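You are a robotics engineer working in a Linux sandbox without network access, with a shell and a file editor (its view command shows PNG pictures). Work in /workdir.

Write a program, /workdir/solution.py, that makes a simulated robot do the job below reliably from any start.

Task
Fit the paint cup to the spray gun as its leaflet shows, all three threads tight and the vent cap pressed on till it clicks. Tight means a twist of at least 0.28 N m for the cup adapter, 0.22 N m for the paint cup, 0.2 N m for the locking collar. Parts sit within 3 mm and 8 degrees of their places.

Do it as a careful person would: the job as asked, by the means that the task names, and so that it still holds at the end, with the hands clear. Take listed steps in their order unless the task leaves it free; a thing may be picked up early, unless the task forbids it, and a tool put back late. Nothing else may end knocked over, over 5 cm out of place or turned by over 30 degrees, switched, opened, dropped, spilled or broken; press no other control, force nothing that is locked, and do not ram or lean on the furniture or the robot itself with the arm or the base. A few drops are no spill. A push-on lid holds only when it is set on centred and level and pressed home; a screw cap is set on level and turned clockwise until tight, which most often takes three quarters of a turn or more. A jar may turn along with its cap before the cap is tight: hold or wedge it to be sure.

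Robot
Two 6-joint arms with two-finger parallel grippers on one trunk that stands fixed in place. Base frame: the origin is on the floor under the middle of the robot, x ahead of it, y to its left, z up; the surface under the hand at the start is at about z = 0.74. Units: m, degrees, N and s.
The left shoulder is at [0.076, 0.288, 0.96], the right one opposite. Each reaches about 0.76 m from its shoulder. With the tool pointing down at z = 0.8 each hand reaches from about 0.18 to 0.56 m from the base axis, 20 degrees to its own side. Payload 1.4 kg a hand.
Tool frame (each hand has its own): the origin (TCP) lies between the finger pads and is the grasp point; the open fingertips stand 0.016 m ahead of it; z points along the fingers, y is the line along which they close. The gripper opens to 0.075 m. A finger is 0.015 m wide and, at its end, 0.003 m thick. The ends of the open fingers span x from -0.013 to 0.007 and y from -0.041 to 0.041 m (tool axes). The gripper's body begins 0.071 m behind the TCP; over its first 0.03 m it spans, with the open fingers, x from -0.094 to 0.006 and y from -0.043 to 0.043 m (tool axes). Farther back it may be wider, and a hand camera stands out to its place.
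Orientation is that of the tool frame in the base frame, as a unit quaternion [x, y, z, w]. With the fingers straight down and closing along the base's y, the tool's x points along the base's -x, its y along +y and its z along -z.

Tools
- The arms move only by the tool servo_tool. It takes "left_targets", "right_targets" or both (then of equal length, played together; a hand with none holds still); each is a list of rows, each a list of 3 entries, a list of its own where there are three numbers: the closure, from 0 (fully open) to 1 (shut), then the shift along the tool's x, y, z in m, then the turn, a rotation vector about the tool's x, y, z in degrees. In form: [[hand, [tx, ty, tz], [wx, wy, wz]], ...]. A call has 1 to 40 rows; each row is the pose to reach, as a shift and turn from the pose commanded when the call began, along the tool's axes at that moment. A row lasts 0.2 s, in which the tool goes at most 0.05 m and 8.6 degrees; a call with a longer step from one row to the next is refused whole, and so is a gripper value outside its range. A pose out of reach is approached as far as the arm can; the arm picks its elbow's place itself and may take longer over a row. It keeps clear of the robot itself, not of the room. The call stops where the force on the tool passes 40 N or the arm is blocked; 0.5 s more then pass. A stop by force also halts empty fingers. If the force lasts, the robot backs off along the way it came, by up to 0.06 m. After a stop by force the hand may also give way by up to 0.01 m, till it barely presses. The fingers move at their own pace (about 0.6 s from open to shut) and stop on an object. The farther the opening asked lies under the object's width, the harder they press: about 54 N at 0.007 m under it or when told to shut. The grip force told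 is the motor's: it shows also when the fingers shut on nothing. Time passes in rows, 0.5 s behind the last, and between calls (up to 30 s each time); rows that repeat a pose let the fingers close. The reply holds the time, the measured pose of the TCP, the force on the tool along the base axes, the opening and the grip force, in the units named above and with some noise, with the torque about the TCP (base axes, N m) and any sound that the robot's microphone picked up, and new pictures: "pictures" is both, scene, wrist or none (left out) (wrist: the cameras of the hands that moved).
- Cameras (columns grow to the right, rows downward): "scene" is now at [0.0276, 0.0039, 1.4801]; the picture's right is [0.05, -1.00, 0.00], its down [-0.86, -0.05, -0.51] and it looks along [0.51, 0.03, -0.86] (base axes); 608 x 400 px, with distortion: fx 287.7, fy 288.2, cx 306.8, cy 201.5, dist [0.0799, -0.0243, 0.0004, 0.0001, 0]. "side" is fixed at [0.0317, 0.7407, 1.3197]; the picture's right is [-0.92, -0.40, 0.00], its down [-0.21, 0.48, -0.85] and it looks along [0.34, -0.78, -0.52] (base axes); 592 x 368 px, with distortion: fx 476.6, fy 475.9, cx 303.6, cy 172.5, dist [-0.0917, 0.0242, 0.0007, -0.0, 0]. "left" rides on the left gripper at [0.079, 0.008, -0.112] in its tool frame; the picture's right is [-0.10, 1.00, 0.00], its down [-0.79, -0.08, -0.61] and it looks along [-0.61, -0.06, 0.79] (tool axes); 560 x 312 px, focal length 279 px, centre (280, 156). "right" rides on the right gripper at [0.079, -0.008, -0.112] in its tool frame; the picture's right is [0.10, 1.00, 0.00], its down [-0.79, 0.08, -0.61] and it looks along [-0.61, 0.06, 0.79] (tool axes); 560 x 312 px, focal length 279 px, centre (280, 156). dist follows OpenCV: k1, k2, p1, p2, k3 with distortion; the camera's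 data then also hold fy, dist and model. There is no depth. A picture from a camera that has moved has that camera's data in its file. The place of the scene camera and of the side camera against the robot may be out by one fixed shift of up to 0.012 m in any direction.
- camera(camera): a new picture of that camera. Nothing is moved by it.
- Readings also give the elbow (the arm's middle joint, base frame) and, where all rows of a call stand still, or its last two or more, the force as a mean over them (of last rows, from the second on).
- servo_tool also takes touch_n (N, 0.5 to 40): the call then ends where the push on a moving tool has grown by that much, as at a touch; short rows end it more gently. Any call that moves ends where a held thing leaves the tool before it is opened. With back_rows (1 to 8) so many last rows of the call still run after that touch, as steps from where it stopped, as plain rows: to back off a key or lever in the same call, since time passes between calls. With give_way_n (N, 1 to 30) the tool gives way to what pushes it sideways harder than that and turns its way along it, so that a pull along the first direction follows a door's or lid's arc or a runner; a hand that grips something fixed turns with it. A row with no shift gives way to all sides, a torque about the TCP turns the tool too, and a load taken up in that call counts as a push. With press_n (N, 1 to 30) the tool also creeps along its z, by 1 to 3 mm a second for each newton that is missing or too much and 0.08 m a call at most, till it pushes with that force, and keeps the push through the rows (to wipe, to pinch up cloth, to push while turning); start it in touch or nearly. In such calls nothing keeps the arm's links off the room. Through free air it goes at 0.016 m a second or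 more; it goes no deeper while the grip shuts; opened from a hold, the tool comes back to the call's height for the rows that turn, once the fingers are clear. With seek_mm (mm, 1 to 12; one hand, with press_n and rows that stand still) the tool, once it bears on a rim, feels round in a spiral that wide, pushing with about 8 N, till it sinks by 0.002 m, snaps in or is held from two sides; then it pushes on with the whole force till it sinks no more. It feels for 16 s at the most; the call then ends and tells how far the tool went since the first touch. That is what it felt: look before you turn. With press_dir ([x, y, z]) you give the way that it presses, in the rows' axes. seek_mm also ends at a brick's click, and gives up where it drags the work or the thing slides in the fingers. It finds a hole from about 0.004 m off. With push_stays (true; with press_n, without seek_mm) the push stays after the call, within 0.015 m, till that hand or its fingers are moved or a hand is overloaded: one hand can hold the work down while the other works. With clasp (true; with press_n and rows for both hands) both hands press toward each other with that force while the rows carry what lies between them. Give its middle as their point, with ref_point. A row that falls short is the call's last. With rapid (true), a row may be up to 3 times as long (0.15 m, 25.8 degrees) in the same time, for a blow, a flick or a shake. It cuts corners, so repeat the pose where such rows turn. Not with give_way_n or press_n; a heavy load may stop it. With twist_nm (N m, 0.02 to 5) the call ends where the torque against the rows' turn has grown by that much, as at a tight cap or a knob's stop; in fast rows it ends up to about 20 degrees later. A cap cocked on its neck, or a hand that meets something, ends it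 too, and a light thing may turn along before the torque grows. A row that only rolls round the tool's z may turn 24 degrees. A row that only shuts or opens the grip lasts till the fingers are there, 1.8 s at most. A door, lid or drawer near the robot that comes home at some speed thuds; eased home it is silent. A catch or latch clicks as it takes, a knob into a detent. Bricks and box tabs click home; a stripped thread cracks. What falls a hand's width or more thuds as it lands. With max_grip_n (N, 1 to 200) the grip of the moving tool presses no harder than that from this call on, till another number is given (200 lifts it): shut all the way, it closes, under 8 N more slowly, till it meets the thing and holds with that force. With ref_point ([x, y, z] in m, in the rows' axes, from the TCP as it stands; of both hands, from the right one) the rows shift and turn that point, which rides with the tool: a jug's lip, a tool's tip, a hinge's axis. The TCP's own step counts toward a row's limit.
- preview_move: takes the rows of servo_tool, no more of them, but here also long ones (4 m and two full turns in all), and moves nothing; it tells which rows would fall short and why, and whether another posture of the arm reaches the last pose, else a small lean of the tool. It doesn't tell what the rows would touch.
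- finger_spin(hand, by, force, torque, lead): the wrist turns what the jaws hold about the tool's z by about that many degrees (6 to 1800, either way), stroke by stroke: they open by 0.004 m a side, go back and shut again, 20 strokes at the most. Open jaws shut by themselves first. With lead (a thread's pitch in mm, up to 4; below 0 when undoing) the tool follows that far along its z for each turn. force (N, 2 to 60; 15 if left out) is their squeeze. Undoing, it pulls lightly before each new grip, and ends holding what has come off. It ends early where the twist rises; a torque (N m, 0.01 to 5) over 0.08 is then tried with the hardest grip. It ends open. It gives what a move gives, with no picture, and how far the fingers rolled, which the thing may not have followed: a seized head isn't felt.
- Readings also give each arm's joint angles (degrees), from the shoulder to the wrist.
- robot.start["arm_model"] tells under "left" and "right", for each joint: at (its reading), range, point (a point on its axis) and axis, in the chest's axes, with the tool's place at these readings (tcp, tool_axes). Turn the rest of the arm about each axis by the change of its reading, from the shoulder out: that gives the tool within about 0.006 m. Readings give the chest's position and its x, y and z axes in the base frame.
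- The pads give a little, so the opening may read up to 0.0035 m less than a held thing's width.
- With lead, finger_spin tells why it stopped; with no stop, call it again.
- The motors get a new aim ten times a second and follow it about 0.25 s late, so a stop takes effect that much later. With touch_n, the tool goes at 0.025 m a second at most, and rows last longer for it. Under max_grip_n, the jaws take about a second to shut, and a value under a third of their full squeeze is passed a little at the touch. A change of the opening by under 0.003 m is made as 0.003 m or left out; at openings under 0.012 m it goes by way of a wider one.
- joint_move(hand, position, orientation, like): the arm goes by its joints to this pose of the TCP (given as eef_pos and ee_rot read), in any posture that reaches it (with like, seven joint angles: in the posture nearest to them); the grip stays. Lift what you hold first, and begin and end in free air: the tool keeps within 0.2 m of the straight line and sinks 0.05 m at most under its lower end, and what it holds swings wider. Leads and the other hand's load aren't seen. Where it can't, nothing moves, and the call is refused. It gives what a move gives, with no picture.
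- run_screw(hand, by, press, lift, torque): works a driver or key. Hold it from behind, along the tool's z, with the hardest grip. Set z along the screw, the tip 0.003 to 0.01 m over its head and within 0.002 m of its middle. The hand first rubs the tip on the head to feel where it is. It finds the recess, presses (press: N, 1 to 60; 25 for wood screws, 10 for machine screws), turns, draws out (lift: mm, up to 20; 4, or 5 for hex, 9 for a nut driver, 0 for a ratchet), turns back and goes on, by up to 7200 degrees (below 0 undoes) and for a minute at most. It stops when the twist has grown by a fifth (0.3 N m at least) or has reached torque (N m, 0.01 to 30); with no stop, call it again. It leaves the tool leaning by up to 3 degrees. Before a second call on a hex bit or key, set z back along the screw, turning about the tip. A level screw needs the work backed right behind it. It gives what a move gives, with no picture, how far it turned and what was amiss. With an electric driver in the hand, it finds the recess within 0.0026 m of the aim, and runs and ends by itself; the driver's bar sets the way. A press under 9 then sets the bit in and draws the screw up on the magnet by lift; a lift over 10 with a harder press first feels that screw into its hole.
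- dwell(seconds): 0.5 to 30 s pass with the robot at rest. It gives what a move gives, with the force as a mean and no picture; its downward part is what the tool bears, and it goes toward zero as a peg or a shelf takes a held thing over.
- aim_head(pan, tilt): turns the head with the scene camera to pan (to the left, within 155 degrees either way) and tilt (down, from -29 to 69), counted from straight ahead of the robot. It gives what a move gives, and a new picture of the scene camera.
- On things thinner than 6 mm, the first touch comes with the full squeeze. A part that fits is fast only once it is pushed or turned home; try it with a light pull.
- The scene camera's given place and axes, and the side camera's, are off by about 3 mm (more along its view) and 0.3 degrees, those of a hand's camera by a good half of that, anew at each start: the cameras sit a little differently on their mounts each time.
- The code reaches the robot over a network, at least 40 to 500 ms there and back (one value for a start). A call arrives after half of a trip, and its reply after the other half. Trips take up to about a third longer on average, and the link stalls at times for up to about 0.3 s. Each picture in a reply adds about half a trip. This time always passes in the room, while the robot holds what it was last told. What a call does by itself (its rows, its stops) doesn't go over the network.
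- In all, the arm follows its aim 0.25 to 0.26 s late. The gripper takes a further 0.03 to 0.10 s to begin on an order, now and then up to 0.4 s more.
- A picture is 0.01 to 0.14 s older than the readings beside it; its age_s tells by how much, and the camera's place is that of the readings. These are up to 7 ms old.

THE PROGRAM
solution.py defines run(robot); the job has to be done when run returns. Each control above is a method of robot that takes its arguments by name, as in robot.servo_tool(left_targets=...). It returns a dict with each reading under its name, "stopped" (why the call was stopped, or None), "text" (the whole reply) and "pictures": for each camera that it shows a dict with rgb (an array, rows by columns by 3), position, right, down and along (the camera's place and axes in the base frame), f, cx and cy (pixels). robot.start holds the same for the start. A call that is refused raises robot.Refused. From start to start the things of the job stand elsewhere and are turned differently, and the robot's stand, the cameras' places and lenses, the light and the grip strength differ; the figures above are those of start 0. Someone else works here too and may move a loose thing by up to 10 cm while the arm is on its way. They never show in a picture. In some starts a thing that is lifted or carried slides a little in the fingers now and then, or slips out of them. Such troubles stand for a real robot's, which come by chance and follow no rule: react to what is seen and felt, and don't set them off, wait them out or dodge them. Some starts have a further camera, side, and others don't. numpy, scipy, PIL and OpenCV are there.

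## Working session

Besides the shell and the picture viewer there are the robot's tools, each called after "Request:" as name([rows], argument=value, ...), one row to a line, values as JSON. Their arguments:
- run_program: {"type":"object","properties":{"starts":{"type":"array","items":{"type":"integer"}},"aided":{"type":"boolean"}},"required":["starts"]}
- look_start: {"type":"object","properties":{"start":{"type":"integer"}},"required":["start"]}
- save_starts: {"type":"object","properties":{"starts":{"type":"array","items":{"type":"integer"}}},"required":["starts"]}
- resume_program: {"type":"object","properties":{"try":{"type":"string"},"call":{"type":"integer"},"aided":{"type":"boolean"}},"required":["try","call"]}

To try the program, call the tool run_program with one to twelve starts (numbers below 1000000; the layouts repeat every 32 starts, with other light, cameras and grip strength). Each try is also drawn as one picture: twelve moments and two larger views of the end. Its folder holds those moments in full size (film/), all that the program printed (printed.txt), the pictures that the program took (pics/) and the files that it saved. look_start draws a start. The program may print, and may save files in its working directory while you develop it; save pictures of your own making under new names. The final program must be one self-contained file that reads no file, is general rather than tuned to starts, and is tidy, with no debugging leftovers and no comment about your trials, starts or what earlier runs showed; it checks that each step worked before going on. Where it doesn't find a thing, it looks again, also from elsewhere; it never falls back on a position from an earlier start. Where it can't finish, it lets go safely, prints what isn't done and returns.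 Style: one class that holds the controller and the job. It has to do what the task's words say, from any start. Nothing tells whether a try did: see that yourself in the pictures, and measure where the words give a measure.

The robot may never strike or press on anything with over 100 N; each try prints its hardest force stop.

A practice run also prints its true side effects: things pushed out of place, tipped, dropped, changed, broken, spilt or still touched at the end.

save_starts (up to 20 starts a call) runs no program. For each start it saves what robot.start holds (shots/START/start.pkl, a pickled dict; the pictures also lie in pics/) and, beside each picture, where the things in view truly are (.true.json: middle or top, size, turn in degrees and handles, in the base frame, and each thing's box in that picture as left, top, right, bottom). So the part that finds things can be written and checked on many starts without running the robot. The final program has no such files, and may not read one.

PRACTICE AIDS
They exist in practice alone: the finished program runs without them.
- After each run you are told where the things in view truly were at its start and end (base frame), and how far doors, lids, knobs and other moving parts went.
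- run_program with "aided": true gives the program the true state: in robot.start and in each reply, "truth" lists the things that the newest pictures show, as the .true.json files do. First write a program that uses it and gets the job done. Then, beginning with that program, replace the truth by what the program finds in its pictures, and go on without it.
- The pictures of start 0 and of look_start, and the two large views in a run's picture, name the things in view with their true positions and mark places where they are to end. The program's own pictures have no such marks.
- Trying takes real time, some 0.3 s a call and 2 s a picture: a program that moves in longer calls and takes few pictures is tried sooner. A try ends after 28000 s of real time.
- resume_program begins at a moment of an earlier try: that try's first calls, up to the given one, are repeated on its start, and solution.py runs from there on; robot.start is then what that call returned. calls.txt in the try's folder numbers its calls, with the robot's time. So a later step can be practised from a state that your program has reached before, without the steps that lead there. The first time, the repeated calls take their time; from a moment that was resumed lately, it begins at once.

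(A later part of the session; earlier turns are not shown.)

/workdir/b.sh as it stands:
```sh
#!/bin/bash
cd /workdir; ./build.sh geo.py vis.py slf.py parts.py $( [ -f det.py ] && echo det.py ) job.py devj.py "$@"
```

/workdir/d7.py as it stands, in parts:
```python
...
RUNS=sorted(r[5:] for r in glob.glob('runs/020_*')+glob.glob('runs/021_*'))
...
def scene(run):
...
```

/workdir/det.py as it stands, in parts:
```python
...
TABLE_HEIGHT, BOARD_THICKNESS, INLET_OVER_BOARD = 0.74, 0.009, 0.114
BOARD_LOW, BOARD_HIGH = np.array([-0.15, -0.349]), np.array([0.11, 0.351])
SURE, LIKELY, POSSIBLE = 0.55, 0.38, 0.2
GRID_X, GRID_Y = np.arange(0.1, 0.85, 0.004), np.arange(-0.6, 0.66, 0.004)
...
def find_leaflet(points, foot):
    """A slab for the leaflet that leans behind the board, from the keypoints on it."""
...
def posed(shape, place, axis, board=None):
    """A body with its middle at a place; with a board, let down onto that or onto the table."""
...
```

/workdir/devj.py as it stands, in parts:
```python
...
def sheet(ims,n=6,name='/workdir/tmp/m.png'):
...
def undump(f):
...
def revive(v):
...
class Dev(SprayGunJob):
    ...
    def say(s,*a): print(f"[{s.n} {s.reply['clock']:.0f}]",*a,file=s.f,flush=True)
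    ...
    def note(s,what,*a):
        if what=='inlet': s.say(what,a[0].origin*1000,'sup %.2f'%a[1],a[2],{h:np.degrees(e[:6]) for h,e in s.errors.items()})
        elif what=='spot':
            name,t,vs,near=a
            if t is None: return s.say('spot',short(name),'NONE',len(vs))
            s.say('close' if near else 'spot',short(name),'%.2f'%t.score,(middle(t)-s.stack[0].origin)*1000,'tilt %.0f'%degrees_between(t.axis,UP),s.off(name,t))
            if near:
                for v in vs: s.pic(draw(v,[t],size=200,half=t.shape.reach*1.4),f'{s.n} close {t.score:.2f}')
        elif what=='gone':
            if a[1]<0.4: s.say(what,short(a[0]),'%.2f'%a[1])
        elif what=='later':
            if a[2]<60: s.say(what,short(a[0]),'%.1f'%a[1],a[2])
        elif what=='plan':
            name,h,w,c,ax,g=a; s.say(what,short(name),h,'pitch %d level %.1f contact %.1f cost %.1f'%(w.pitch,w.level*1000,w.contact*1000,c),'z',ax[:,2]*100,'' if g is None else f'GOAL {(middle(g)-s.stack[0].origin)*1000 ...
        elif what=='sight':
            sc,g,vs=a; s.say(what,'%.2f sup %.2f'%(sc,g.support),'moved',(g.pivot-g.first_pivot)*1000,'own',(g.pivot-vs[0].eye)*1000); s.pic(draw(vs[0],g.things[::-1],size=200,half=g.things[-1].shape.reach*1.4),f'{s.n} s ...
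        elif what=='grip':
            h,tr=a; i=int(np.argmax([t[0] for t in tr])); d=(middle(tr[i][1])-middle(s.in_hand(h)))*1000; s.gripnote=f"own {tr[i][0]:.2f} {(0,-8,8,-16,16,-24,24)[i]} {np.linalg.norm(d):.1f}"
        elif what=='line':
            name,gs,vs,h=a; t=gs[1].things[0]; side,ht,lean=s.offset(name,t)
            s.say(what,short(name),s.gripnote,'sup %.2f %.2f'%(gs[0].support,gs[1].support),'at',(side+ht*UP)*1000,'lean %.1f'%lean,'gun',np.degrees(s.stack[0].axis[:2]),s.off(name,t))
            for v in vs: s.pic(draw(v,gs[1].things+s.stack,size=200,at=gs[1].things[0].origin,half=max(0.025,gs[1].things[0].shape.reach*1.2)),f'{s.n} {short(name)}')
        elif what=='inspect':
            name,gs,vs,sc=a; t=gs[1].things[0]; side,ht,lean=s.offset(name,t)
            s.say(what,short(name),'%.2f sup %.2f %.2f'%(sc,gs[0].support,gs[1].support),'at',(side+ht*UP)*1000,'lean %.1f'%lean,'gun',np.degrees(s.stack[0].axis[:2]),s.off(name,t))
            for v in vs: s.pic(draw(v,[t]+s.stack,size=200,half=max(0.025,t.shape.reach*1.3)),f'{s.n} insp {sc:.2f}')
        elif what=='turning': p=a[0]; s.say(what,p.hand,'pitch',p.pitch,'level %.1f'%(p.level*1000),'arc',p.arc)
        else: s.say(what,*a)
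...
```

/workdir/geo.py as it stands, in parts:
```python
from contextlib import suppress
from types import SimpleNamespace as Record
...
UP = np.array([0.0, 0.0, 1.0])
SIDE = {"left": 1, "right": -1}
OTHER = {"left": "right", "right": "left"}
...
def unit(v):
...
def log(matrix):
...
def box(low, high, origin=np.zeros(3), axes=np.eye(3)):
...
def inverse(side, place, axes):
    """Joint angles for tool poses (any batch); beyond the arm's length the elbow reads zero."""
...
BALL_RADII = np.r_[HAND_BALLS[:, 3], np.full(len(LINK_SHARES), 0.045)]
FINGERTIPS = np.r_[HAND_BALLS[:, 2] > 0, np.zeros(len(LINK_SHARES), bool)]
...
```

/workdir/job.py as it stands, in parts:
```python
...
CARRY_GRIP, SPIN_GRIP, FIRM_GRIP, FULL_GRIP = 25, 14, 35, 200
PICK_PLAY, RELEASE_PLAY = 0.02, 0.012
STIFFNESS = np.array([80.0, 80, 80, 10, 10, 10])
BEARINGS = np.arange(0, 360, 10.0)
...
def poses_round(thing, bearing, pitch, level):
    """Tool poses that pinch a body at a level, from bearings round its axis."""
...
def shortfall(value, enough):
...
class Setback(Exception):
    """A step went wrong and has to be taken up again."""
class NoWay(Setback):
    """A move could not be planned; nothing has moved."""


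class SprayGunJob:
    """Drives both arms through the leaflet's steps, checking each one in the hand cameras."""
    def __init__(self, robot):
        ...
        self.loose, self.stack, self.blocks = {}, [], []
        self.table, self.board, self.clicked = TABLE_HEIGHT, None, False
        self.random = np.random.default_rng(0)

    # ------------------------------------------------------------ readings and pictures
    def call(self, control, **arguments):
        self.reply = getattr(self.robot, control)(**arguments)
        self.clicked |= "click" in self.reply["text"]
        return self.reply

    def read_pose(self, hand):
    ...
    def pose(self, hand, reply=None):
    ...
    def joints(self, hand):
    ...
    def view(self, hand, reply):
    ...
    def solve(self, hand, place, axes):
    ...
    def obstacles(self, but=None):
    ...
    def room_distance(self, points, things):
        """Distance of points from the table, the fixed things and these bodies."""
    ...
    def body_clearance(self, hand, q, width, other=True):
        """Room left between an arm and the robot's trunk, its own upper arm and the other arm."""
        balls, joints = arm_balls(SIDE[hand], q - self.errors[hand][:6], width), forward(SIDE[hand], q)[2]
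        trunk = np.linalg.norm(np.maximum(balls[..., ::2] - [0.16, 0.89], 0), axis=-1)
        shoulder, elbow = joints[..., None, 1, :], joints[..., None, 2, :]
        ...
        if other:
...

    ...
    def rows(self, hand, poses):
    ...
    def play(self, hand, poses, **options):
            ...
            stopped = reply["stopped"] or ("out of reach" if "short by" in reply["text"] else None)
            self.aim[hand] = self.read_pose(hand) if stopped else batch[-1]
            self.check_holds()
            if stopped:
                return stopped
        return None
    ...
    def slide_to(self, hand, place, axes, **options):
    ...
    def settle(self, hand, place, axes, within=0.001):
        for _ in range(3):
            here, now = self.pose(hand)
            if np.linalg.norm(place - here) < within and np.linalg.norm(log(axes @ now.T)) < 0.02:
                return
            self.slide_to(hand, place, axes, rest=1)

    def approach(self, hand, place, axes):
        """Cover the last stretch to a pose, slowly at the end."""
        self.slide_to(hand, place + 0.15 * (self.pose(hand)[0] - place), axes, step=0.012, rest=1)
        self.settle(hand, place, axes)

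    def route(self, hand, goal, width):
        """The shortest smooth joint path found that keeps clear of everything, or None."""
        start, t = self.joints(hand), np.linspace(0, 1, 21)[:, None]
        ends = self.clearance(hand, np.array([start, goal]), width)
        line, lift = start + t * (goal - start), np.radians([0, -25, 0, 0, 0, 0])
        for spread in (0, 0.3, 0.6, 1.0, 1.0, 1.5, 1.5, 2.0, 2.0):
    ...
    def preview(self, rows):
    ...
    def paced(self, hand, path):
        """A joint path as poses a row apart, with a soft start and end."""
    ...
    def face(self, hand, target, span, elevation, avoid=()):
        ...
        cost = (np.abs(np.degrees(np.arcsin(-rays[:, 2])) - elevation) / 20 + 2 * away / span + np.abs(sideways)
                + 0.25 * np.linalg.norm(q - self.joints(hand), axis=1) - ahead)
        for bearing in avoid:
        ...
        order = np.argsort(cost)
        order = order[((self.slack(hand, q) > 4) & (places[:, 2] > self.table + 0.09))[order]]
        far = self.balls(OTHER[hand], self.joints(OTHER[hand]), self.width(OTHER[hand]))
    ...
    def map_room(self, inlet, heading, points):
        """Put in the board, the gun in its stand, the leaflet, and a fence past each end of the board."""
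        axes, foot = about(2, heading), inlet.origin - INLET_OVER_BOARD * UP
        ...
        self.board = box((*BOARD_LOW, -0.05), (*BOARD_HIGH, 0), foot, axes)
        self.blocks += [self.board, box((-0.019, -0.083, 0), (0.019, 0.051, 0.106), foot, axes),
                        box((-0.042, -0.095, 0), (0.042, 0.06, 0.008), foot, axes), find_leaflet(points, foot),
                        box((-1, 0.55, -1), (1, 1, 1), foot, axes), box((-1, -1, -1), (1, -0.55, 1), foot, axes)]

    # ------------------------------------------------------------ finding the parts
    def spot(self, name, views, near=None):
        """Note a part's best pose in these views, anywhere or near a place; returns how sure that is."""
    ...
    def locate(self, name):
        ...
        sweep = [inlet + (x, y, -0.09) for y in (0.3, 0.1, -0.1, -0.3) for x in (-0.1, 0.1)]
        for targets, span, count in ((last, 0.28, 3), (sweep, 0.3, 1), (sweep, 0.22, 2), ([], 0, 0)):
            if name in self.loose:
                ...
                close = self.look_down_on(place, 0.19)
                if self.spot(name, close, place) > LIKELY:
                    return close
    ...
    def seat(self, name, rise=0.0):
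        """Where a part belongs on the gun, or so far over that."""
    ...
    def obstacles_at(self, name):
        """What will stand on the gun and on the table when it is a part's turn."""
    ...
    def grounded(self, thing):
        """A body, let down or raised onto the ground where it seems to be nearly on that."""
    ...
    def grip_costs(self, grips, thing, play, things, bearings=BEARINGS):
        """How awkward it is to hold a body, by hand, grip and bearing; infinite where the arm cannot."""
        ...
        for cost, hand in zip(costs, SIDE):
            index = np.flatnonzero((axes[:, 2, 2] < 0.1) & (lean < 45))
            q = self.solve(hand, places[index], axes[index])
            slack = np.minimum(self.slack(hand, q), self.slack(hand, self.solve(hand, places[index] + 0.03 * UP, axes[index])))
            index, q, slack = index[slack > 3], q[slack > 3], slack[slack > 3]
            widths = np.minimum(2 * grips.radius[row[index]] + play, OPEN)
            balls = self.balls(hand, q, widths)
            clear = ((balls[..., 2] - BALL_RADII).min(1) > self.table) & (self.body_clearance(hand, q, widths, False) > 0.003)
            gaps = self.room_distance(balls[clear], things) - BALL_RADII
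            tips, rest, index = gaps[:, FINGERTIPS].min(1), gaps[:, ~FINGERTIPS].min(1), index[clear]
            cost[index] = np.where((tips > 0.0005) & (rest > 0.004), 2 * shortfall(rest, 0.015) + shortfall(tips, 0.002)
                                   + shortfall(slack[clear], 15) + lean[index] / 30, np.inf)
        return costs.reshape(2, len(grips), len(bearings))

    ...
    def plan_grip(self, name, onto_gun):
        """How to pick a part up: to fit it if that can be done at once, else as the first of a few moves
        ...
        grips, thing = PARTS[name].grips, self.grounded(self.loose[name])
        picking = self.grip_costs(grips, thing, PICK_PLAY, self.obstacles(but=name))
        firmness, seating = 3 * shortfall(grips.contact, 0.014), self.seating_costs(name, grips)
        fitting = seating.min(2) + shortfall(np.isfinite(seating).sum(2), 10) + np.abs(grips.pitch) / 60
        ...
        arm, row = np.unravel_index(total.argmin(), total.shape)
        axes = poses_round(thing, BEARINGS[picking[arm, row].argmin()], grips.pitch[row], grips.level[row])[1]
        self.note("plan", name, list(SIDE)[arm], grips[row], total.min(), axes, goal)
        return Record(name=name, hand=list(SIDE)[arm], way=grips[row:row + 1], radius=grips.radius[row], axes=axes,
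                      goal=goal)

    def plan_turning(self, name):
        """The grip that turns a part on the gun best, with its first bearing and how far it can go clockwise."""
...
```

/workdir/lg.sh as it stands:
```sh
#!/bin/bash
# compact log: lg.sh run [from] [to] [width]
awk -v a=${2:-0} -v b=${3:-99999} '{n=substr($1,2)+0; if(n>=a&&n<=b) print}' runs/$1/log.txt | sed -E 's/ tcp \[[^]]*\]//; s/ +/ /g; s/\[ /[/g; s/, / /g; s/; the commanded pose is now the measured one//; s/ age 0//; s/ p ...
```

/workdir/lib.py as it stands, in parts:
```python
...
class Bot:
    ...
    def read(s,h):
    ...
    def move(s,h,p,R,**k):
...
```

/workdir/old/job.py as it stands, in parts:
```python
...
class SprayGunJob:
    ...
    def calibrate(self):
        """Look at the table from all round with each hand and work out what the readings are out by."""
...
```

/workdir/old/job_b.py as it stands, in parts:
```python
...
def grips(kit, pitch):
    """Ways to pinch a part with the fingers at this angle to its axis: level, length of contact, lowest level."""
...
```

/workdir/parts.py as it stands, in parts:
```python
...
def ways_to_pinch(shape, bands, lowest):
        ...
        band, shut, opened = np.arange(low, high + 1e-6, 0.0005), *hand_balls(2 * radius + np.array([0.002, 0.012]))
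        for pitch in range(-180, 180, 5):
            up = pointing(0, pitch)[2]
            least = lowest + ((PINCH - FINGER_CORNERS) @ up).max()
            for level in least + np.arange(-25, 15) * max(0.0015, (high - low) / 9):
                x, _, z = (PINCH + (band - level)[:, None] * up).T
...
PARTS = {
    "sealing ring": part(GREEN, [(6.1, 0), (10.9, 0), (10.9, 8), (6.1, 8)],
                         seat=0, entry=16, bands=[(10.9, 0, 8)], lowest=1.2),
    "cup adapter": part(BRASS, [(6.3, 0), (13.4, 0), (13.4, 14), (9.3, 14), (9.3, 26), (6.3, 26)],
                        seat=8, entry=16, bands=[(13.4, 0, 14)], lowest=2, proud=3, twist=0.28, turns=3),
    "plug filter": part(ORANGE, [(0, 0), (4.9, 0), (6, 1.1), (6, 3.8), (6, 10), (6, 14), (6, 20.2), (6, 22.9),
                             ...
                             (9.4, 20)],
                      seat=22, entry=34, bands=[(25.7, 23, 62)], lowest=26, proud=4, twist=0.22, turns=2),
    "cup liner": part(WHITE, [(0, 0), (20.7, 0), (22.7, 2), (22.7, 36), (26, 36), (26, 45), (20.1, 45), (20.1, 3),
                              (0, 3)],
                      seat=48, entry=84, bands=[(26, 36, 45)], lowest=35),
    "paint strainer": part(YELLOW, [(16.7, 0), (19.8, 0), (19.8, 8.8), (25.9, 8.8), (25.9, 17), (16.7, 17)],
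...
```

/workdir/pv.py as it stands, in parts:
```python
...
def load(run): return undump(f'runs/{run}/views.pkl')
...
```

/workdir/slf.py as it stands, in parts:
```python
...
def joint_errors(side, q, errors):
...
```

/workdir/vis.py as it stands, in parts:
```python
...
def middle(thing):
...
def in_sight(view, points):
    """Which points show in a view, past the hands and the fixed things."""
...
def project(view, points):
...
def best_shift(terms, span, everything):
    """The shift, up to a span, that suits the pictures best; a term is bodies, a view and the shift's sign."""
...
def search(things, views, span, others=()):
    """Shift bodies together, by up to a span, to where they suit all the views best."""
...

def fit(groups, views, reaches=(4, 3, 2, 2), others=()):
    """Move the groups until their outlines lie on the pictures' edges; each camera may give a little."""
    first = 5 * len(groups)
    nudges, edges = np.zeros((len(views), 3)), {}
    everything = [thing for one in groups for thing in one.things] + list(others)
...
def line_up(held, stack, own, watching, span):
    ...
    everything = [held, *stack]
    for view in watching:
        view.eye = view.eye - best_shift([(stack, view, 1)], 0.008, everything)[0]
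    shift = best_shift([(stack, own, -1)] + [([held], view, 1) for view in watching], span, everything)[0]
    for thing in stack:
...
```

View /workdir/tmp/m.png

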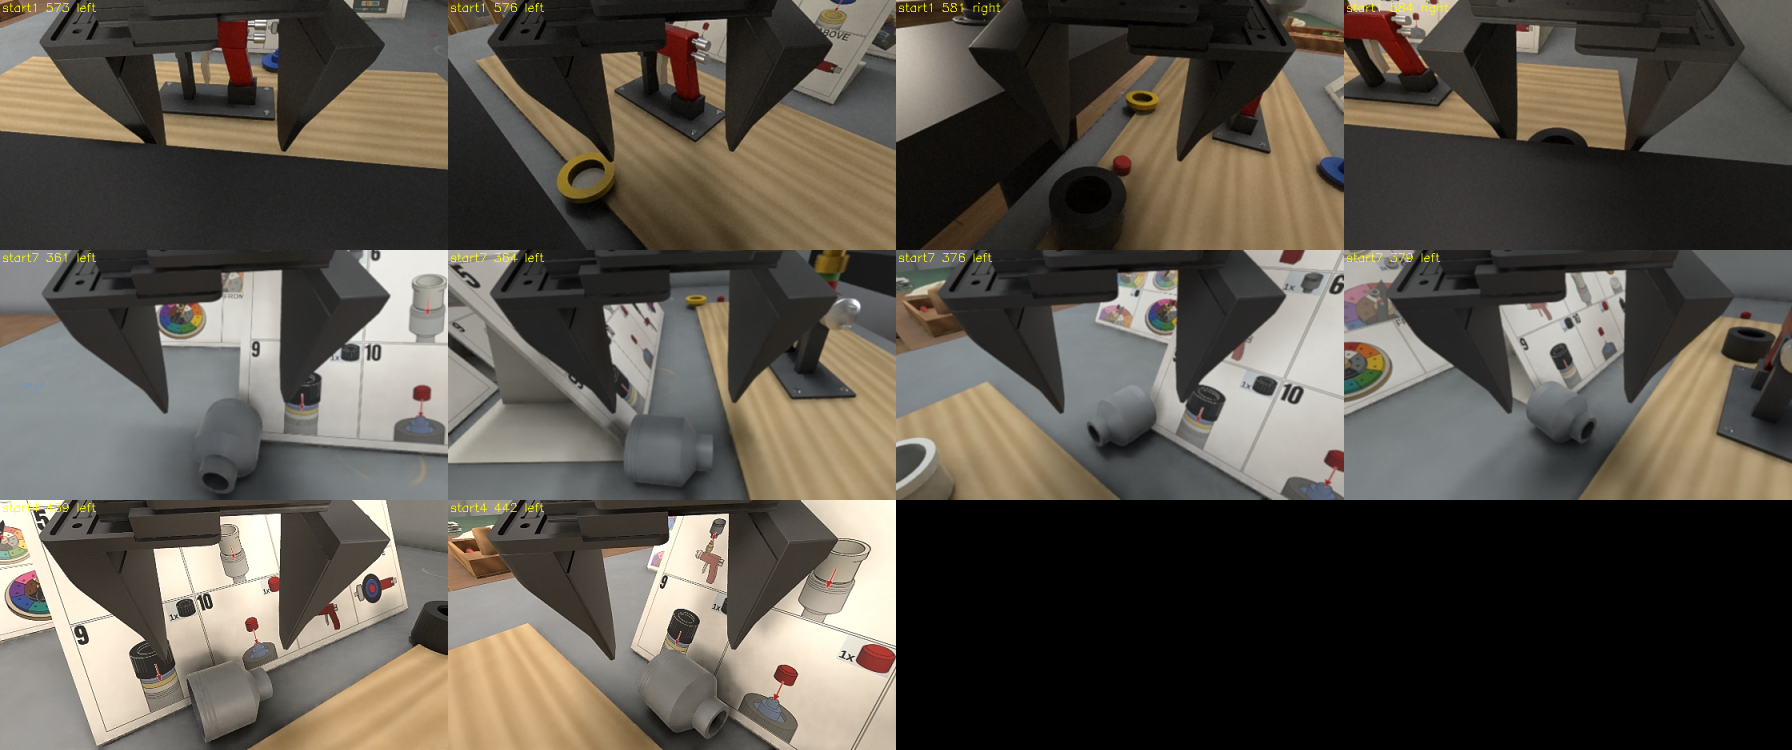

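```bash
cd /workdir && python - <<'EOF'
from pv import *
vs=load('022_start17'); inlet=[v for v in vs if v.stack][0].stack[0].origin; foot=inlet-0.114*UP
def ortho(v,o,ex,ey,xr,yr,s=3):
    v=revive(copy.copy(v)); X,Y=np.meshgrid(np.arange(xr[0],xr[1],1/s),np.arange(yr[1],yr[0],-1/s)); P=o+X[...,None]*ex/1000+Y[...,None]*ey/1000
    im=cv2.remap(v.rgb,project(v,P).astype(np.float32),None,cv2.INTER_CUBIC); im=(255*(im/255.)**0.7).astype(np.uint8)
    for x in range(xr[0],xr[1],20):
        for y in range(yr[0],yr[1],20): cv2.circle(im,(int((x-xr[0])*s),int((yr[1]-y)*s)),2 if x and y else 4,(0,255,255),-1)
    return im
def best(dirn,n,run_vs,foot):
    c=foot+0.055*UP; pts=c+np.array([[0,y,z] for y in(-.08,0,.05) for z in(-.05,0,.05)]); sc=[]
    for v in run_vs:
        if v.n<57: sc.append(-9); continue
        w=copy.copy(v); w.blocks=[]; w.rgb=np.zeros((312,560,3)); sc.append(in_sight(w,pts).mean()*2+abs(unit(v.eye-c)@dirn))
    return [run_vs[i] for i in np.argsort(sc)[::-1][:n]]
ims=[]
for run in ('022_start17','022_start2','022_start4'):
    vs=load(run); foot=[v for v in vs if v.stack][0].stack[0].origin-0.114*UP
    for v in best(np.array([1,0,0]),1,vs,foot): ims.append(ortho(v,foot,np.array([0,-1,0]),UP,(-80,120),(-20,140))); print(run,v.n,(v.eye-foot)*1000)
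for run in ('022_start17','022_start2','022_start4'):
    vs=load(run); foot=[v for v in vs if v.stack][0].stack[0].origin-0.114*UP
    for v in best(np.array([0,1,0]),1,vs,foot): ims.append(ortho(v,foot,np.array([1,0,0]),UP,(-100,100),(-20,140))); print(run,v.n,(v.eye-foot)*1000)
sheet(ims,3)
vs=load('022_start1'); P=[]
for n,pts in ((573,[(0,133),(447,168)]),(584,[(0,135),(447,162)])):
    v=[v for v in vs if v.n==n][0]; r=[v.axes@np.r_[(np.array([559-x/0.8,311-y/0.8])-v.centre)/v.focal,1] for x,y in pts]; nrm=unit(np.cross(*r)); print(n,v.eye,nrm*100,[ (z,round((nrm@v.eye-nrm[2]*z)/nrm[0],3)) for z in (0.8,0.84,0.88)])
EOF
```

```text
022_start17 453 [-268.2  -44.8  226. ]
022_start2 112 [-286.1  -72.1  182.4]
022_start4 882 [-232.5  262.6  225.2]
022_start17 815 [ -26.3 -370.3   69.5]
022_start2 1752 [-26.3 414.7 146.9]
022_start4 767 [ -2.1 422.4 176.9]
573 [0.1 0.  0.9] [-76.   -0.7 -64.9] [(0.8, np.float64(0.212)), (0.84, np.float64(0.178)), (0.88, np.float64(0.144))]
584 [ 0.1 -0.2  0.9] [-75.1  -3.3 -65.9] [(0.8, np.float64(0.204)), (0.84, np.float64(0.169)), (0.88, np.float64(0.134))]
```

View /workdir/tmp/m.png

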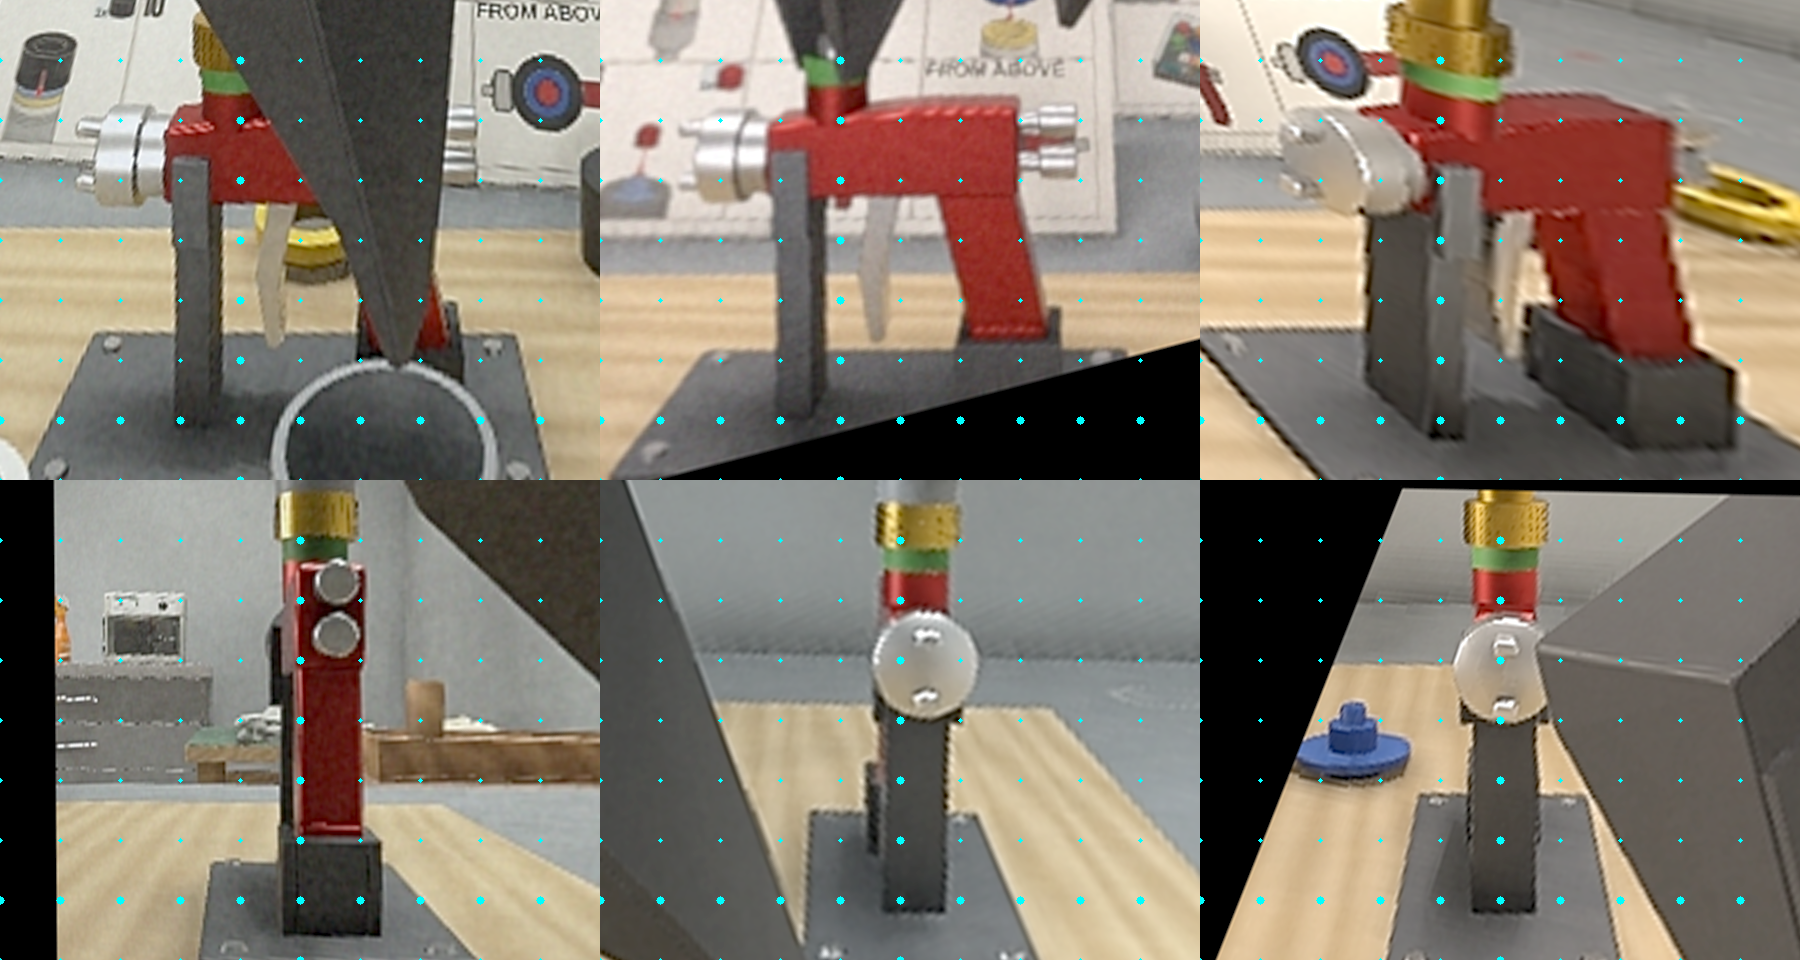

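```bash
cd /workdir && ./lg.sh 022_start17 1026 1137 150 | cut -c1-150 | head -60; ./lg.sh 022_start7 1020 1040 130; python - <<'EOF'
from parts import *
print({k:(len(v.grips),int(v.grips.seats.sum())) for k,v in PARTS.items()})
EOF
```

```text
[1033 1611] close cap 0.80 [-161. -60.3 -113.1] tilt 1 vs truth [-1. 2.7 2.9] tilt 0
[1033 1611] plan cap left pitch -25 level 14.5 contact 4.0 cost 6.0 z [-41.4 -0.7 -91. ] 
[1038 1622] sight 0.62 sup 0.41 moved [-0.4 0.3 1. ] own [23.6 -10.8 -182.6]
[1043 1629] shut lag [-0.9 -3.1 -0.3] F [3.7 -2.0 0.3] T [0.01 0.01 0.02] w 0.0189 22.6
[1052 1645] > right hand out of reach approached as far as the arm can: row 5 (row 5: the arm would meet the other arm; short by 0.024 m and 2.0 degre
[1052 1645] SETBACK the right arm was stopped on its way: out of reach
[1060 1660] sink 1.9 part [-63.7 260.1 -216.2] lag [-3.9 -2.6 2. ] F [-0.2 -0.8 0.4] T [0.04 -0.01 -0.01] w 0.0189 22.2
[1061 1661] sink 1.7 part [-64. 260.1 -220.4] lag [-4.2 -2.5 1.7] F [-0.6 -0.1 0.4] T [0.0 0.0 -0.02] w 0.0189 21.8
[1062 1662] sink 2.0 part [-62.6 259.8 -223.1] lag [-2.8 -2.9 2.1] F [0.6 0.1 -0.2] T [0.01 0.0 -0.01] w 0.0189 22.6
[1063 1663] sink 3.0 part [-62.8 260.2 -225.1] lag [-3. -2.4 3.1] F [-0.3 -1.1 1.5] T [-0.01 -0.07 0.0] w 0.0189 22.4
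[1064 1664] sink 5.8 part [-62.7 259.9 -225.3] lag [-3. -2.7 5.9] F [-0.1 -0.6 2.0] T [0.02 -0.03 -0.03] w 0.0189 21.9
[1065 1665] sink 8.2 part [-63. 260.1 -225.8] lag [-3.2 -2.5 8.3] F [-0.1 -0.2 2.9] T [0.01 -0.05 0.0] w 0.0189 22.6
[1066 1666] sink 10.9 part [-62.9 260.4 -226.2] lag [-3.2 -2.2 11. ] F [0.8 -0.6 5.2] T [-0.03 -0.03 0.02] w 0.0189 22.3
[1075 1679] inspect cap 0.12 sup 0.73 0.30 at [-0.4 -0. -0.4] lean 1.4 gun [0.7 -0.3] vs truth [66.1 -260.4 229.2] tilt 0
[1081 1689] close cap 0.83 [-65. 259.9 -104.8] tilt 0 vs truth [0. -0.1 2.2] tilt 0
[1081 1689] plan cap left pitch 30 level 10.7 contact 8.0 cost 1.8 z [37.9 -31.8 -86.9] 
[1084 1694] sight 0.52 sup 0.76 moved [1.8 -1.6 -1.8] own [100.3 -84.6 -100.5]
[1088 1700] shut lag [-3.9 -2.7 -2.3] F [-1.6 -0.6 0.5] T [0.02 0.0 0.04] w 0.0189 22.4
[1099 1715] line cap own 0.46 0 1.1 sup 0.67 0.73 at [-1. -0.4 24.5] lean 1.4 gun [0.6 -0.1] vs truth [0.8 -0.6 0.2] tilt 1
[1100 1718] hover part [-0. -0.3 9.9] lag [0.4 0.8 -1.9] F [0.9 -0.3 -0.4] T [0.02 0.0 -0.02] w 0.0189 22.1
[1101 1720] dab 0 part [0.2 -1.5 2.5] lag [0.5 -0.7 -2.9] F [1.8 -1.4 1.5] T [0.02 0.03 0.02] w 0.0189 23.1
[1102 1721] sink 2.9 part [0.3 -0.7 2.4] lag [0.5 -0.6 0.1] F [1.1 -0.5 2.1] T [-0.02 0.0 -0.03] w 0.0189 22.5
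[1103 1722] sink 5.7 part [1.6 0.2 2.2] lag [2. 0.1 3.1] F [2.6 -1.5 1.8] T [0.03 -0.01 0.02] w 0.0189 22.8
[1104 1723] sink 8.5 part [0.6 -1.2 2. ] lag [1.6 -1. 6. ] F [0.4 -0.3 1.8] T [0.01 0.02 -0.01] w 0.0189 22.7
[1105 1724] sink 10.9 part [1.9 0. 1.4] lag [3.2 -0.3 8.6] F [-1.1 1.8 1.8] T [-0.01 0.01 -0.01] w 0.0189 22.4
[1113 1737] line cap own 0.58 0 0.0 sup 0.68 0.67 at [-0. -0.4 2. ] lean 1.3 gun [0.7 -0.1] vs truth [1.2 -0.5 -0.3] tilt 3
[1124 1752] inspect cap 0.77 sup 0.64 0.71 at [-0. -0.7 1.7] lean 0.8 gun [0.5 -0.3] vs truth [0.2 -1.4 0.4] tilt 0
[1127 1757] sight 0.54 sup 0.44 moved [-0.8 0.7 1.2] own [93.3 -82.8 -127.2]
[1132 1764] > heard: snap
[1132 1764] press 3 [-0.8 -0. -0.9] lag [2.8 -2.8 11.6] F [0.8 -0.2 2.9] T [0.02 -0.01 0.02] w 0.0 18.7
[1133 1765] press 6 [-0.7 0.2 -1.8] lag [6.9 -5.9 22.8] F [-0.5 1.0 4.4] T [0.0 0.02 0.01] w 0.0 18.5
[1134 1767] press 9 [-1.2 -0.5 -2.7] lag [10.5 -9.8 34. ] F [-0.7 -0.3 7.9] T [0.02 0.08 0.01] w 0.0 18.2
[1135 1768] press 12 [-1.7 -0.6 -3.6] lag [14.2 -13.5 44.6] F [-0.1 0.2 10.9] T [0.03 0.0 -0.03] w 0.0 18.6
[1136 1770] press 15 [-2.3 -0.4 -4.5] lag [18.2 -17.1 54.9] F [0.9 -0.2 13.9] T [0.04 0.04 0.0] w 0.0 18.1
[1137 1771] press 18 [-2.8 -0.4 -5. ] lag [22.5 -21.1 65.2] F [0.5 -0.8 16.9] T [0.07 0.04 0.01] w 0.0 18.5
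[1024 1626] inspect cap 0.75 sup 0.59 0.66 at [-0.6 0.3 1.8] lean 1.3 gun [0.6 0.1] vs truth [0.7 -0.5 0.5] tilt 0
[1027 1630] sight 0.62 sup 0.58 moved [0. -0.1 -0. ] own [63.6 -90.1 -144.6]
[1030 1634] press 3 [-0.4 0.6 0.5] lag [2.3 -1.5 9.7] F [-0.9 0.4 1.8] T [0.01 -0.03 0.0] w 0.0 7.4
[1031 1636] press 6 [-1.6 1.1 -0.8] lag [4.1 -3.5 17.2] F [-0.7 2.1 3.7] T [0.03 0.03 -0.03] w 0.0 7.2
[1032 1637] press 9 [-1.8 1.2 -1.5] lag [7.1 -6. 25.1] F [-0.4 0.0 8.2] T [0.02 0.01 0.06] w 0.0 7.0
[1033 1639] press 12 [-2.3 1.5 -2.2] lag [9.8 -8.1 32.9] F [-1.4 1.2 9.3] T [-0.02 -0.02 0.01] w 0.0 7.5
[1034 1640] press 15 [-2.1 2. -2.9] lag [13.5 -10.3 40.5] F [0.3 -0.2 14.5] T [0.05 0.04 0.0] w 0.0 7.5
[1035 1642] press 18 [-2.3 1.2 -3.5] lag [16.8 -13.9 48. ] F [0.0 -0.6 16.7] T [0.08 0.08 0.02] w 0.0 7.0
[1036 1643] > heard: snap
[1036 1643] press 21 [-2.4 1.4 -4.5] lag [20.5 -16.7 54.6] F [-0.6 0.3 18.4] T [0.04 0.02 0.04] w 0.0 7.5
[1037 1644] press 24 [-3.1 1.7 -5.7] lag [23.7 -19.4 61.1] F [0.4 0.2 21.4] T [0.08 0.05 0.03] w 0.0 7.4
[1038 1646] press 27 [-4.1 2.4 -7.5] lag [26.7 -21.9 66.5] F [-0.3 0.7 23.3] T [0.08 0.07 0.02] w 0.0 7.0
[1039 1647] press 30 [-4.9 2.6 -10.2] lag [30.1 -25. 70.8] F [-0.9 0.7 24.6] T [0.07 0.05 -0.04] w 0.0 6.9
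[1040 1648] press 33 [-5. 2.8 -12.4] lag [34.3 -28.1 75.5] F [0.4 -0.6 27.2] T [0.06 0.06 0.02] w 0.0 7.6
{'sealing ring': (986, 54), 'cup adapter': (1230, 166), 'plug filter': (1020, 84), 'paint cup': (836, 281), 'cup liner': (1039, 127), 'paint strainer': (990, 99), 'cup lid': (874, 69), 'locking collar': (864, 258), 'vent cap': (1183, 126)}
```

```bash
cd /workdir && cp job.py old/job_c.py && cp parts.py old/parts_c.py && cp vis.py old/vis_c.py && cp det.py old/det_c.py
python - <<'EOF'
import re
def sub(f,a,b,n=1):
    s=open(f).read(); assert s.count(a)>=1,(f,a); assert n==0 or s.count(a)==n,(f,a,s.count(a)); open(f,'w').write(s.replace(a,b))
# ---- parts
sub('parts.py','''        for pitch in range(-180, 180, 5):''','''        for pitch in range(-180, 180, 10 if number else 5):''')
sub('parts.py','''            for level in least + np.arange(-25, 15) * max(0.0015, (high - low) / 9):''','''            for level in least + np.arange(-25, 15) * max(0.0015, (high - low) / (4 if number else 9)):''')
sub('parts.py','bands=[(13.4, 0, 14)]','bands=[(13.4, 0, 14), (9.3, 14, 26)]')
sub('parts.py','bands=[(25.7, 23, 62)]','bands=[(25.7, 23, 62), (13.1, 0, 12)]')
sub('parts.py','seat=48, entry=84, bands=[(26, 36, 45)]','seat=48, entry=80.3, bands=[(26, 36, 45), (22.7, 4, 35)]')
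sub('parts.py','''[(0, 0), (20.7, 0), (22.7, 2), (22.7, 36)''','''[(0, 0), (20.7, 0), (22.7, 2), (22.7, 36)''')
# ---- vis
sub('vis.py','''def fit(groups, views, reaches=(4, 3, 2, 2), others=()):''','''def fit(groups, views, reaches=(4, 3, 2, 2), others=(), nudges=0.0):''')
sub('vis.py','''nudges, edges = np.zeros((len(views), 3)), {}''','''nudges, edges = np.zeros((len(views), 3)) + nudges, {}''')
sub('vis.py','''    for view in watching:
        view.eye = view.eye - best_shift([(stack, view, 1)], 0.008, everything)[0]
    shift =''','''    shift =''')
# ---- job
J='job.py'
sub(J,'PICK_PLAY, RELEASE_PLAY = 0.02, 0.012','PICK_PLAY, RELEASE_PLAY, TIGHT_PLAY = 0.02, 0.012, 0.009')
sub(J,'''        self.table, self.board, self.clicked = TABLE_HEIGHT, None, False
''','''        self.table, self.board, self.clicked = TABLE_HEIGHT, None, False
        self.last_grip, self.shunned = None, []
''')
sub(J,'''self.clicked |= "click" in self.reply["text"]''','''self.clicked |= bool(re.search("heard:.*(snap|click)", self.reply["text"]))''')
sub('geo.py','from contextlib','import re\nfrom contextlib')
sub(J,'[0.16, 0.89]','[0.166, 0.89]')
sub(J,'''        start, t = self.joints(hand), np.linspace(0, 1, 21)[:, None]
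''','''        start, t = inverse(SIDE[hand], *self.aim[hand]), np.linspace(0, 1, 21)[:, None]
        start = start + joint_errors(SIDE[hand], start, self.errors[hand]) if start[2] else self.joints(hand)
''')
sub(J,'''        for _ in range(3):
            path = self.route(hand, self.solve(hand, place, axes), width)
            if path is None:
                break
            poses = self.paced(hand, path)
            if "short by" not in self.preview(self.rows(hand, poses[::-1][::len(poses) // 40 + 1][::-1])):
                stopped = self.play(hand, poses)
                if stopped:
                    raise Setback(f"the {hand} arm was stopped on its way: {stopped}")
                return
        raise NoWay(f"the {hand} arm found no clear way")
''','''        for _ in range(3):
            path = self.route(hand, self.solve(hand, place, axes), width)
            if path is None:
                break
            poses = self.paced(hand, path)
            short = re.search(r"short: row ([\\d ]+)", self.preview(self.rows(hand, poses[::-1][::len(poses) // 40 + 1][::-1])))
            if short and int(short[1].split()[-1]) > 2:
                continue
            if re.search("force|outside", self.play(hand, poses) or ""):
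                raise Setback(f"the {hand} arm met something on its way")
            here, now = self.pose(hand)
            if np.linalg.norm(here - place) < 0.03 and np.linalg.norm(log(axes @ now.T)) < 0.17:
                return
            self.aim[hand] = self.read_pose(hand)
        raise NoWay(f"the {hand} arm found no clear way")
''')
sub(J,'''    """A move could not be planned; nothing has moved."""''','''    """No way was found to make a move."""''')
sub(J,'''            self.aim[hand] = self.read_pose(hand) if stopped else batch[-1]
''','''            self.aim[hand] = self.read_pose(hand) if stopped else batch[-1]
            if f"({OTHER[hand]} hand)" in (stopped or ""):
                self.aim[OTHER[hand]] = self.read_pose(OTHER[hand])
''')
sub(J,'''        self.slide_to(hand, place + 0.15 * (self.pose(hand)[0] - place), axes, step=0.012, rest=1)
        self.settle(hand, place, axes)
''','''        self.slide_to(hand, place + 0.15 * (self.pose(hand)[0] - place), axes, step=0.012, rest=1)
        self.settle(hand, place, axes)
        if np.linalg.norm(self.pose(hand)[0] - place) > 0.005:
            raise Setback(f"the {hand} hand did not get to its place")
''')
sub(J,'''                + 0.25 * np.linalg.norm(q - self.joints(hand), axis=1) - ahead)''','''                + 0.25 * np.linalg.norm(q - self.joints(hand), axis=1) - ahead + 4 * shortfall(q[:, 2], 0.95))''')
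sub(J,'''order[((self.slack(hand, q) > 4) & (places''','''order[((self.slack(hand, q) > 6) & (places''')
sub(J,'''        """Put in the board, the gun in its stand, the leaflet, and a fence past each end of the board."""''','''        """Put in the board, the leaflet, the robot's trunk, the gun in its stand and a fence at each side."""''')
sub(J,'''        self.blocks += [self.board, box((-0.019, -0.083, 0), (0.019, 0.051, 0.106), foot, axes),
                        box((-0.042, -0.095, 0), (0.042, 0.06, 0.008), foot, axes), find_leaflet(points, foot),
                        box((-1, 0.55, -1), (1, 1, 1), foot, axes), box((-1, -1, -1), (1, -0.55, 1), foot, axes)]
''','''        self.blocks += [self.board, find_leaflet(points, foot), box((-0.4, -0.4, 0), (0.145, 0.4, 0.882)),
                        *(box(low, high, foot, axes) for low, high in np.array(GUN_BOXES + FENCES) / 1000)]
''')
sub('det.py','''SURE, LIKELY''','''GUN_BOXES = [((-12, -82, 73), (12, 25, 107)), ((-16, 10, 62), (16, 52, 104)), ((-12, -70, 0), (12, 24, 75)),
             ((-17, -75, 0), (17, -38, 30)), ((-42, -95, 0), (42, 60, 6))]
FENCES = [((-999, 550, -999), (999, 999, 999)), ((-999, -999, -999), (999, -550, 999))]
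SURE, LIKELY''')
sub(J,'''        for targets, span, count in ((last, 0.28, 3), (sweep, 0.3, 1), (sweep, 0.22, 2), ([], 0, 0)):''','''        for enough, targets, span, count in ((LIKELY, last, 0.28, 3), (0.3, sweep, 0.3, 1), (0.26, sweep, 0.22, 2),
                                             (POSSIBLE, [], 0, 0)):''')
sub(J,'if self.spot(name, close, place) > LIKELY:','if self.spot(name, close, place) > enough:')
sub(J,'''            index = np.flatnonzero((axes[:, 2, 2] < 0.1) & (lean < 45))''','''            index = np.flatnonzero((axes[:, 2, 2] < 0.1) & (lean < 60))''')
sub(J,'''            index, q, slack = index[slack > 3], q[slack > 3], slack[slack > 3]
''','''            index, q, slack = index[slack > 2], q[slack > 2], slack[slack > 2]
''')
sub(J,'''            clear = ((balls[..., 2] - BALL_RADII).min(1) > self.table) & (self.body_clearance(hand, q, widths, False) > 0.003)
            gaps = self.room_distance(balls[clear], things) - BALL_RADII
            tips, rest, index = gaps[:, FINGERTIPS].min(1), gaps[:, ~FINGERTIPS].min(1), index[clear]
            cost[index] = np.where((tips > 0.0005) & (rest > 0.004), 2 * shortfall(rest, 0.015) + shortfall(tips, 0.002)
                                   + shortfall(slack[clear], 15) + lean[index] / 30, np.inf)
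''','''            clear = (balls[..., 2] - BALL_RADII).min(1) > self.table - 0.003
            index, q, slack, balls = index[clear], q[clear], slack[clear], balls[clear]
            gaps, own = self.room_distance(balls, things) - BALL_RADII, self.body_clearance(hand, q, widths[clear], False)
            tips, rest = gaps[:, FINGERTIPS].min(1), gaps[:, ~FINGERTIPS].min(1)
            cramped = (2 * shortfall(rest, 0.015) + 5 * shortfall(rest, 0.005) + 2 * shortfall(tips, 0.002)
                       + 2 * shortfall(own, 0.012))
            strained = (shortfall(slack, 15) + 2 * shortfall(slack, 5) + lean[index] / 30 + shortfall(40, lean[index] + 1) * 8
                        + 6 * np.maximum(-SIDE[hand] * places[index, 1] - 0.12, 0))
            cost[index] = np.where((tips > -0.003) & (rest > 0.001) & (own > 0.002), cramped + strained, np.inf)
''')
sub(J,'''        picking = self.grip_costs(grips, thing, PICK_PLAY, self.obstacles(but=name))
''','''        wide, narrow = (self.grip_costs(grips, thing, play, self.obstacles(but=name)) for play in (PICK_PLAY, TIGHT_PLAY))
        frames = poses_round(thing, BEARINGS, grips.pitch[:, None], 0.0)[1]
        picking = np.minimum(wide, narrow + 2.5)
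        for failed in self.shunned:
            picking[list(SIDE).index(failed.hand)] += 3 * np.exp(3 * (np.einsum("...ij,ij", frames, failed.axes) - 3))
''')
sub(J,'''        axes = poses_round(thing, BEARINGS[picking[arm, row].argmin()], grips.pitch[row], grips.level[row])[1]
        self.note("plan", name, list(SIDE)[arm], grips[row], total.min(), axes, goal)
        return Record(name=name, hand=list(SIDE)[arm], way=grips[row:row + 1], radius=grips.radius[row], axes=axes,
                      goal=goal)
''','''        best = arm, row, picking[arm, row].argmin()
        self.last_grip = Record(name=name, hand=list(SIDE)[arm], way=grips[row:row + 1], radius=grips.radius[row],
                                axes=frames[best[1:]], goal=goal,
                                play=PICK_PLAY if wide[best] < narrow[best] + 2.5 else TIGHT_PLAY)
        self.note("plan", self.last_grip, total.min(), picking[best])
        return self.last_grip
''')
sub('devj.py','''name,h,w,c,ax,g=a; s.say(what,short(name),h,'pitch %d level %.1f contact %.1f cost %.1f'%(w.pitch,w.level*1000,w.contact*1000,c)''','''G,c,pc=a; name,h,w,ax,g=G.name,G.hand,G.way[0],G.axes,G.goal; s.say(what,short(name),h,'r %.0f pitch %d level %.1f contact %.1f play %.0f cost %.1f/%.1f'%(w.radius*1000,w.pitch,w.level*1000,w.contact*1000,G.play*1000,pc,c)''')
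EOF
cat > t11.py <<'EOF'
from d7 import *
from tools import load
class R:
    def __init__(s): s.start=load(0)
def offline(run):
    vs,inlet,blocks,ref,T,e=scene(run); j=SprayGunJob(R()); j.errors=e; j.note=lambda *a:None
    pts=undump(f'runs/{run}/points.pkl') if os.path.exists(f'runs/{run}/points.pkl') else calibrate(vs)[1]
    j.map_room(inlet,0.0,pts); j.loose=dict(ref)
    for k,t in j.loose.items():
        if T[k]['tilt']==0: j.loose[k]=posed(t.shape,middle(t),UP,j.board)
    return j
def chain(j,k):
    s=short(k)[:3]
    try:
        for _ in range(4):
            N=[]; j.note=lambda *a:N.append(a); g=j.plan_grip(k,True); s+=f" {g.hand[0]}{g.way.pitch[0]}{'' if g.radius==PARTS[k].grips.radius[0] else '*'}{'t' if g.play<0.01 else ''}c{N[0][3]:.0f}/{N[0][2]:.0f}"
            if g.goal is None: break
            j.loose[k]=g.goal; s+='>U' if g.goal.axis[2]>0.5 else '>L'
    except NoWay as e: s+=' NOWAY'
    return s
if __name__=='__main__':
  for run in [r for r in RUNS if len(sys.argv)<3 or str(int(r[9:])%32) in sys.argv[2:]][int(sys.argv[1])::2]:
    j=offline(run); out=[]; t0=time.time()
    late=[]
    for k,kit in PARTS.items():
        c=j.grip_costs(kit.grips,j.grounded(j.loose[k]),PICK_PLAY,j.obstacles_at(k)); c0=j.grip_costs(kit.grips,j.grounded(j.loose[k]),PICK_PLAY,j.obstacles(but=k))
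        if c.min()>2: late.append(f'{short(k)}:{c.min():.1f}/{c0.min():.1f}')
    for k in PARTS:
        s=chain(j,k)
        if PARTS[k].twist: p=j.plan_turning(k); s+=f' [{p.hand[0]}{p.pitch}/{p.arc:.0f}]'
        del j.loose[k]; j.stack.append(j.seat(k)); out.append(s)
    print(run[9:],int(run[9:])%32,late,'|'.join(out),'%.0fs'%(time.time()-t0),flush=True)
EOF
export OMP_NUM_THREADS=1; (python t11.py 0 5 9 21 26 12 18 15 29 > tmp/a0.txt 2>&1 & python t11.py 1 5 9 21 26 12 18 15 29 > tmp/a1.txt 2>&1; wait); cat tmp/a0.txt tmp/a1.txt
```

```text
101 5 ['cup:6.6/6.6'] rin l35c0/3|ada l15c0/1 [l10/180]|fil l15c0/1|cup l105c7/16>L l55c0/1 [l20/135]|lin l30c0/2|str r55c0/2|lid r50c0/2|col l30c0/1 [l25/120]|cap l30c0/2 47s
108 12 ['liner:inf/1.3'] rin l35c0/3|ada l55c0/2 [l30/115]|fil l30c0/2|cup l35c0/1 [l30/95]|lin NOWAY|str r50c0/2|lid r50c0/2|col l45c0/1 [l35/95]|cap r50c0/2 49s
146 18 ['cap:3.4/1.2'] rin l35c0/3|ada l25c0/1 [l25/120]|fil l25c0/2|cup l30c0/1 [l35/125]|lin l50c0/2|str r50c0/2|lid r45c1/3|col r40c0/1 [l35/110]|cap r-35c3/8 31s
154 26 [] rin l0c0/2|ada l0c0/1 [l0/200]|fil l0c0/1|cup l55c0/1 [l0/200]|lin l25c0/2|str l15c0/2|lid r50c0/2|col r35c0/1 [l5/200]|cap r-130c7/20>L r70c0/2 58s
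105 9 ['filter:9.3/9.3'] rin l-5c0/2|ada l-5c0/1 [l5/200]|fil r130c9/26>L r85c3/5|cup r15c0/0 [l10/165]|lin l25c0/2|str r-45c0/3|lid r50c0/2|col r25c0/1 [l15/125]|cap r45c0/2 56s
111 15 [] rin r45c1/4|ada l15c0/1 [l15/150]|fil l20c0/2|cup l20c0/0 [l20/120]|lin l30c0/2|str r50c0/2|lid l50c0/2|col r55c0/1 [l30/125]|cap l50c1/3 26s
149 21 ['strainer:inf/inf'] rin l35c0/3|ada l45c0/1 [l40/110]|fil l50c0/2|cup r50c0/1 [l40/95]|lin l50c0/2|str NOWAY|lid r50c0/2|col r50c0/1 [l45/95]|cap r85c1/4 41s
157 29 [] rin r35c0/3|ada l25c0/1 [l30/125]|fil r30c0/2|cup l125c0/8>L l50c0/1 [l35/120]|lin r50c0/2|str r50c0/2|lid r50c1/3|col r40c0/1 [l40/115]|cap r50c0/2 56s
```

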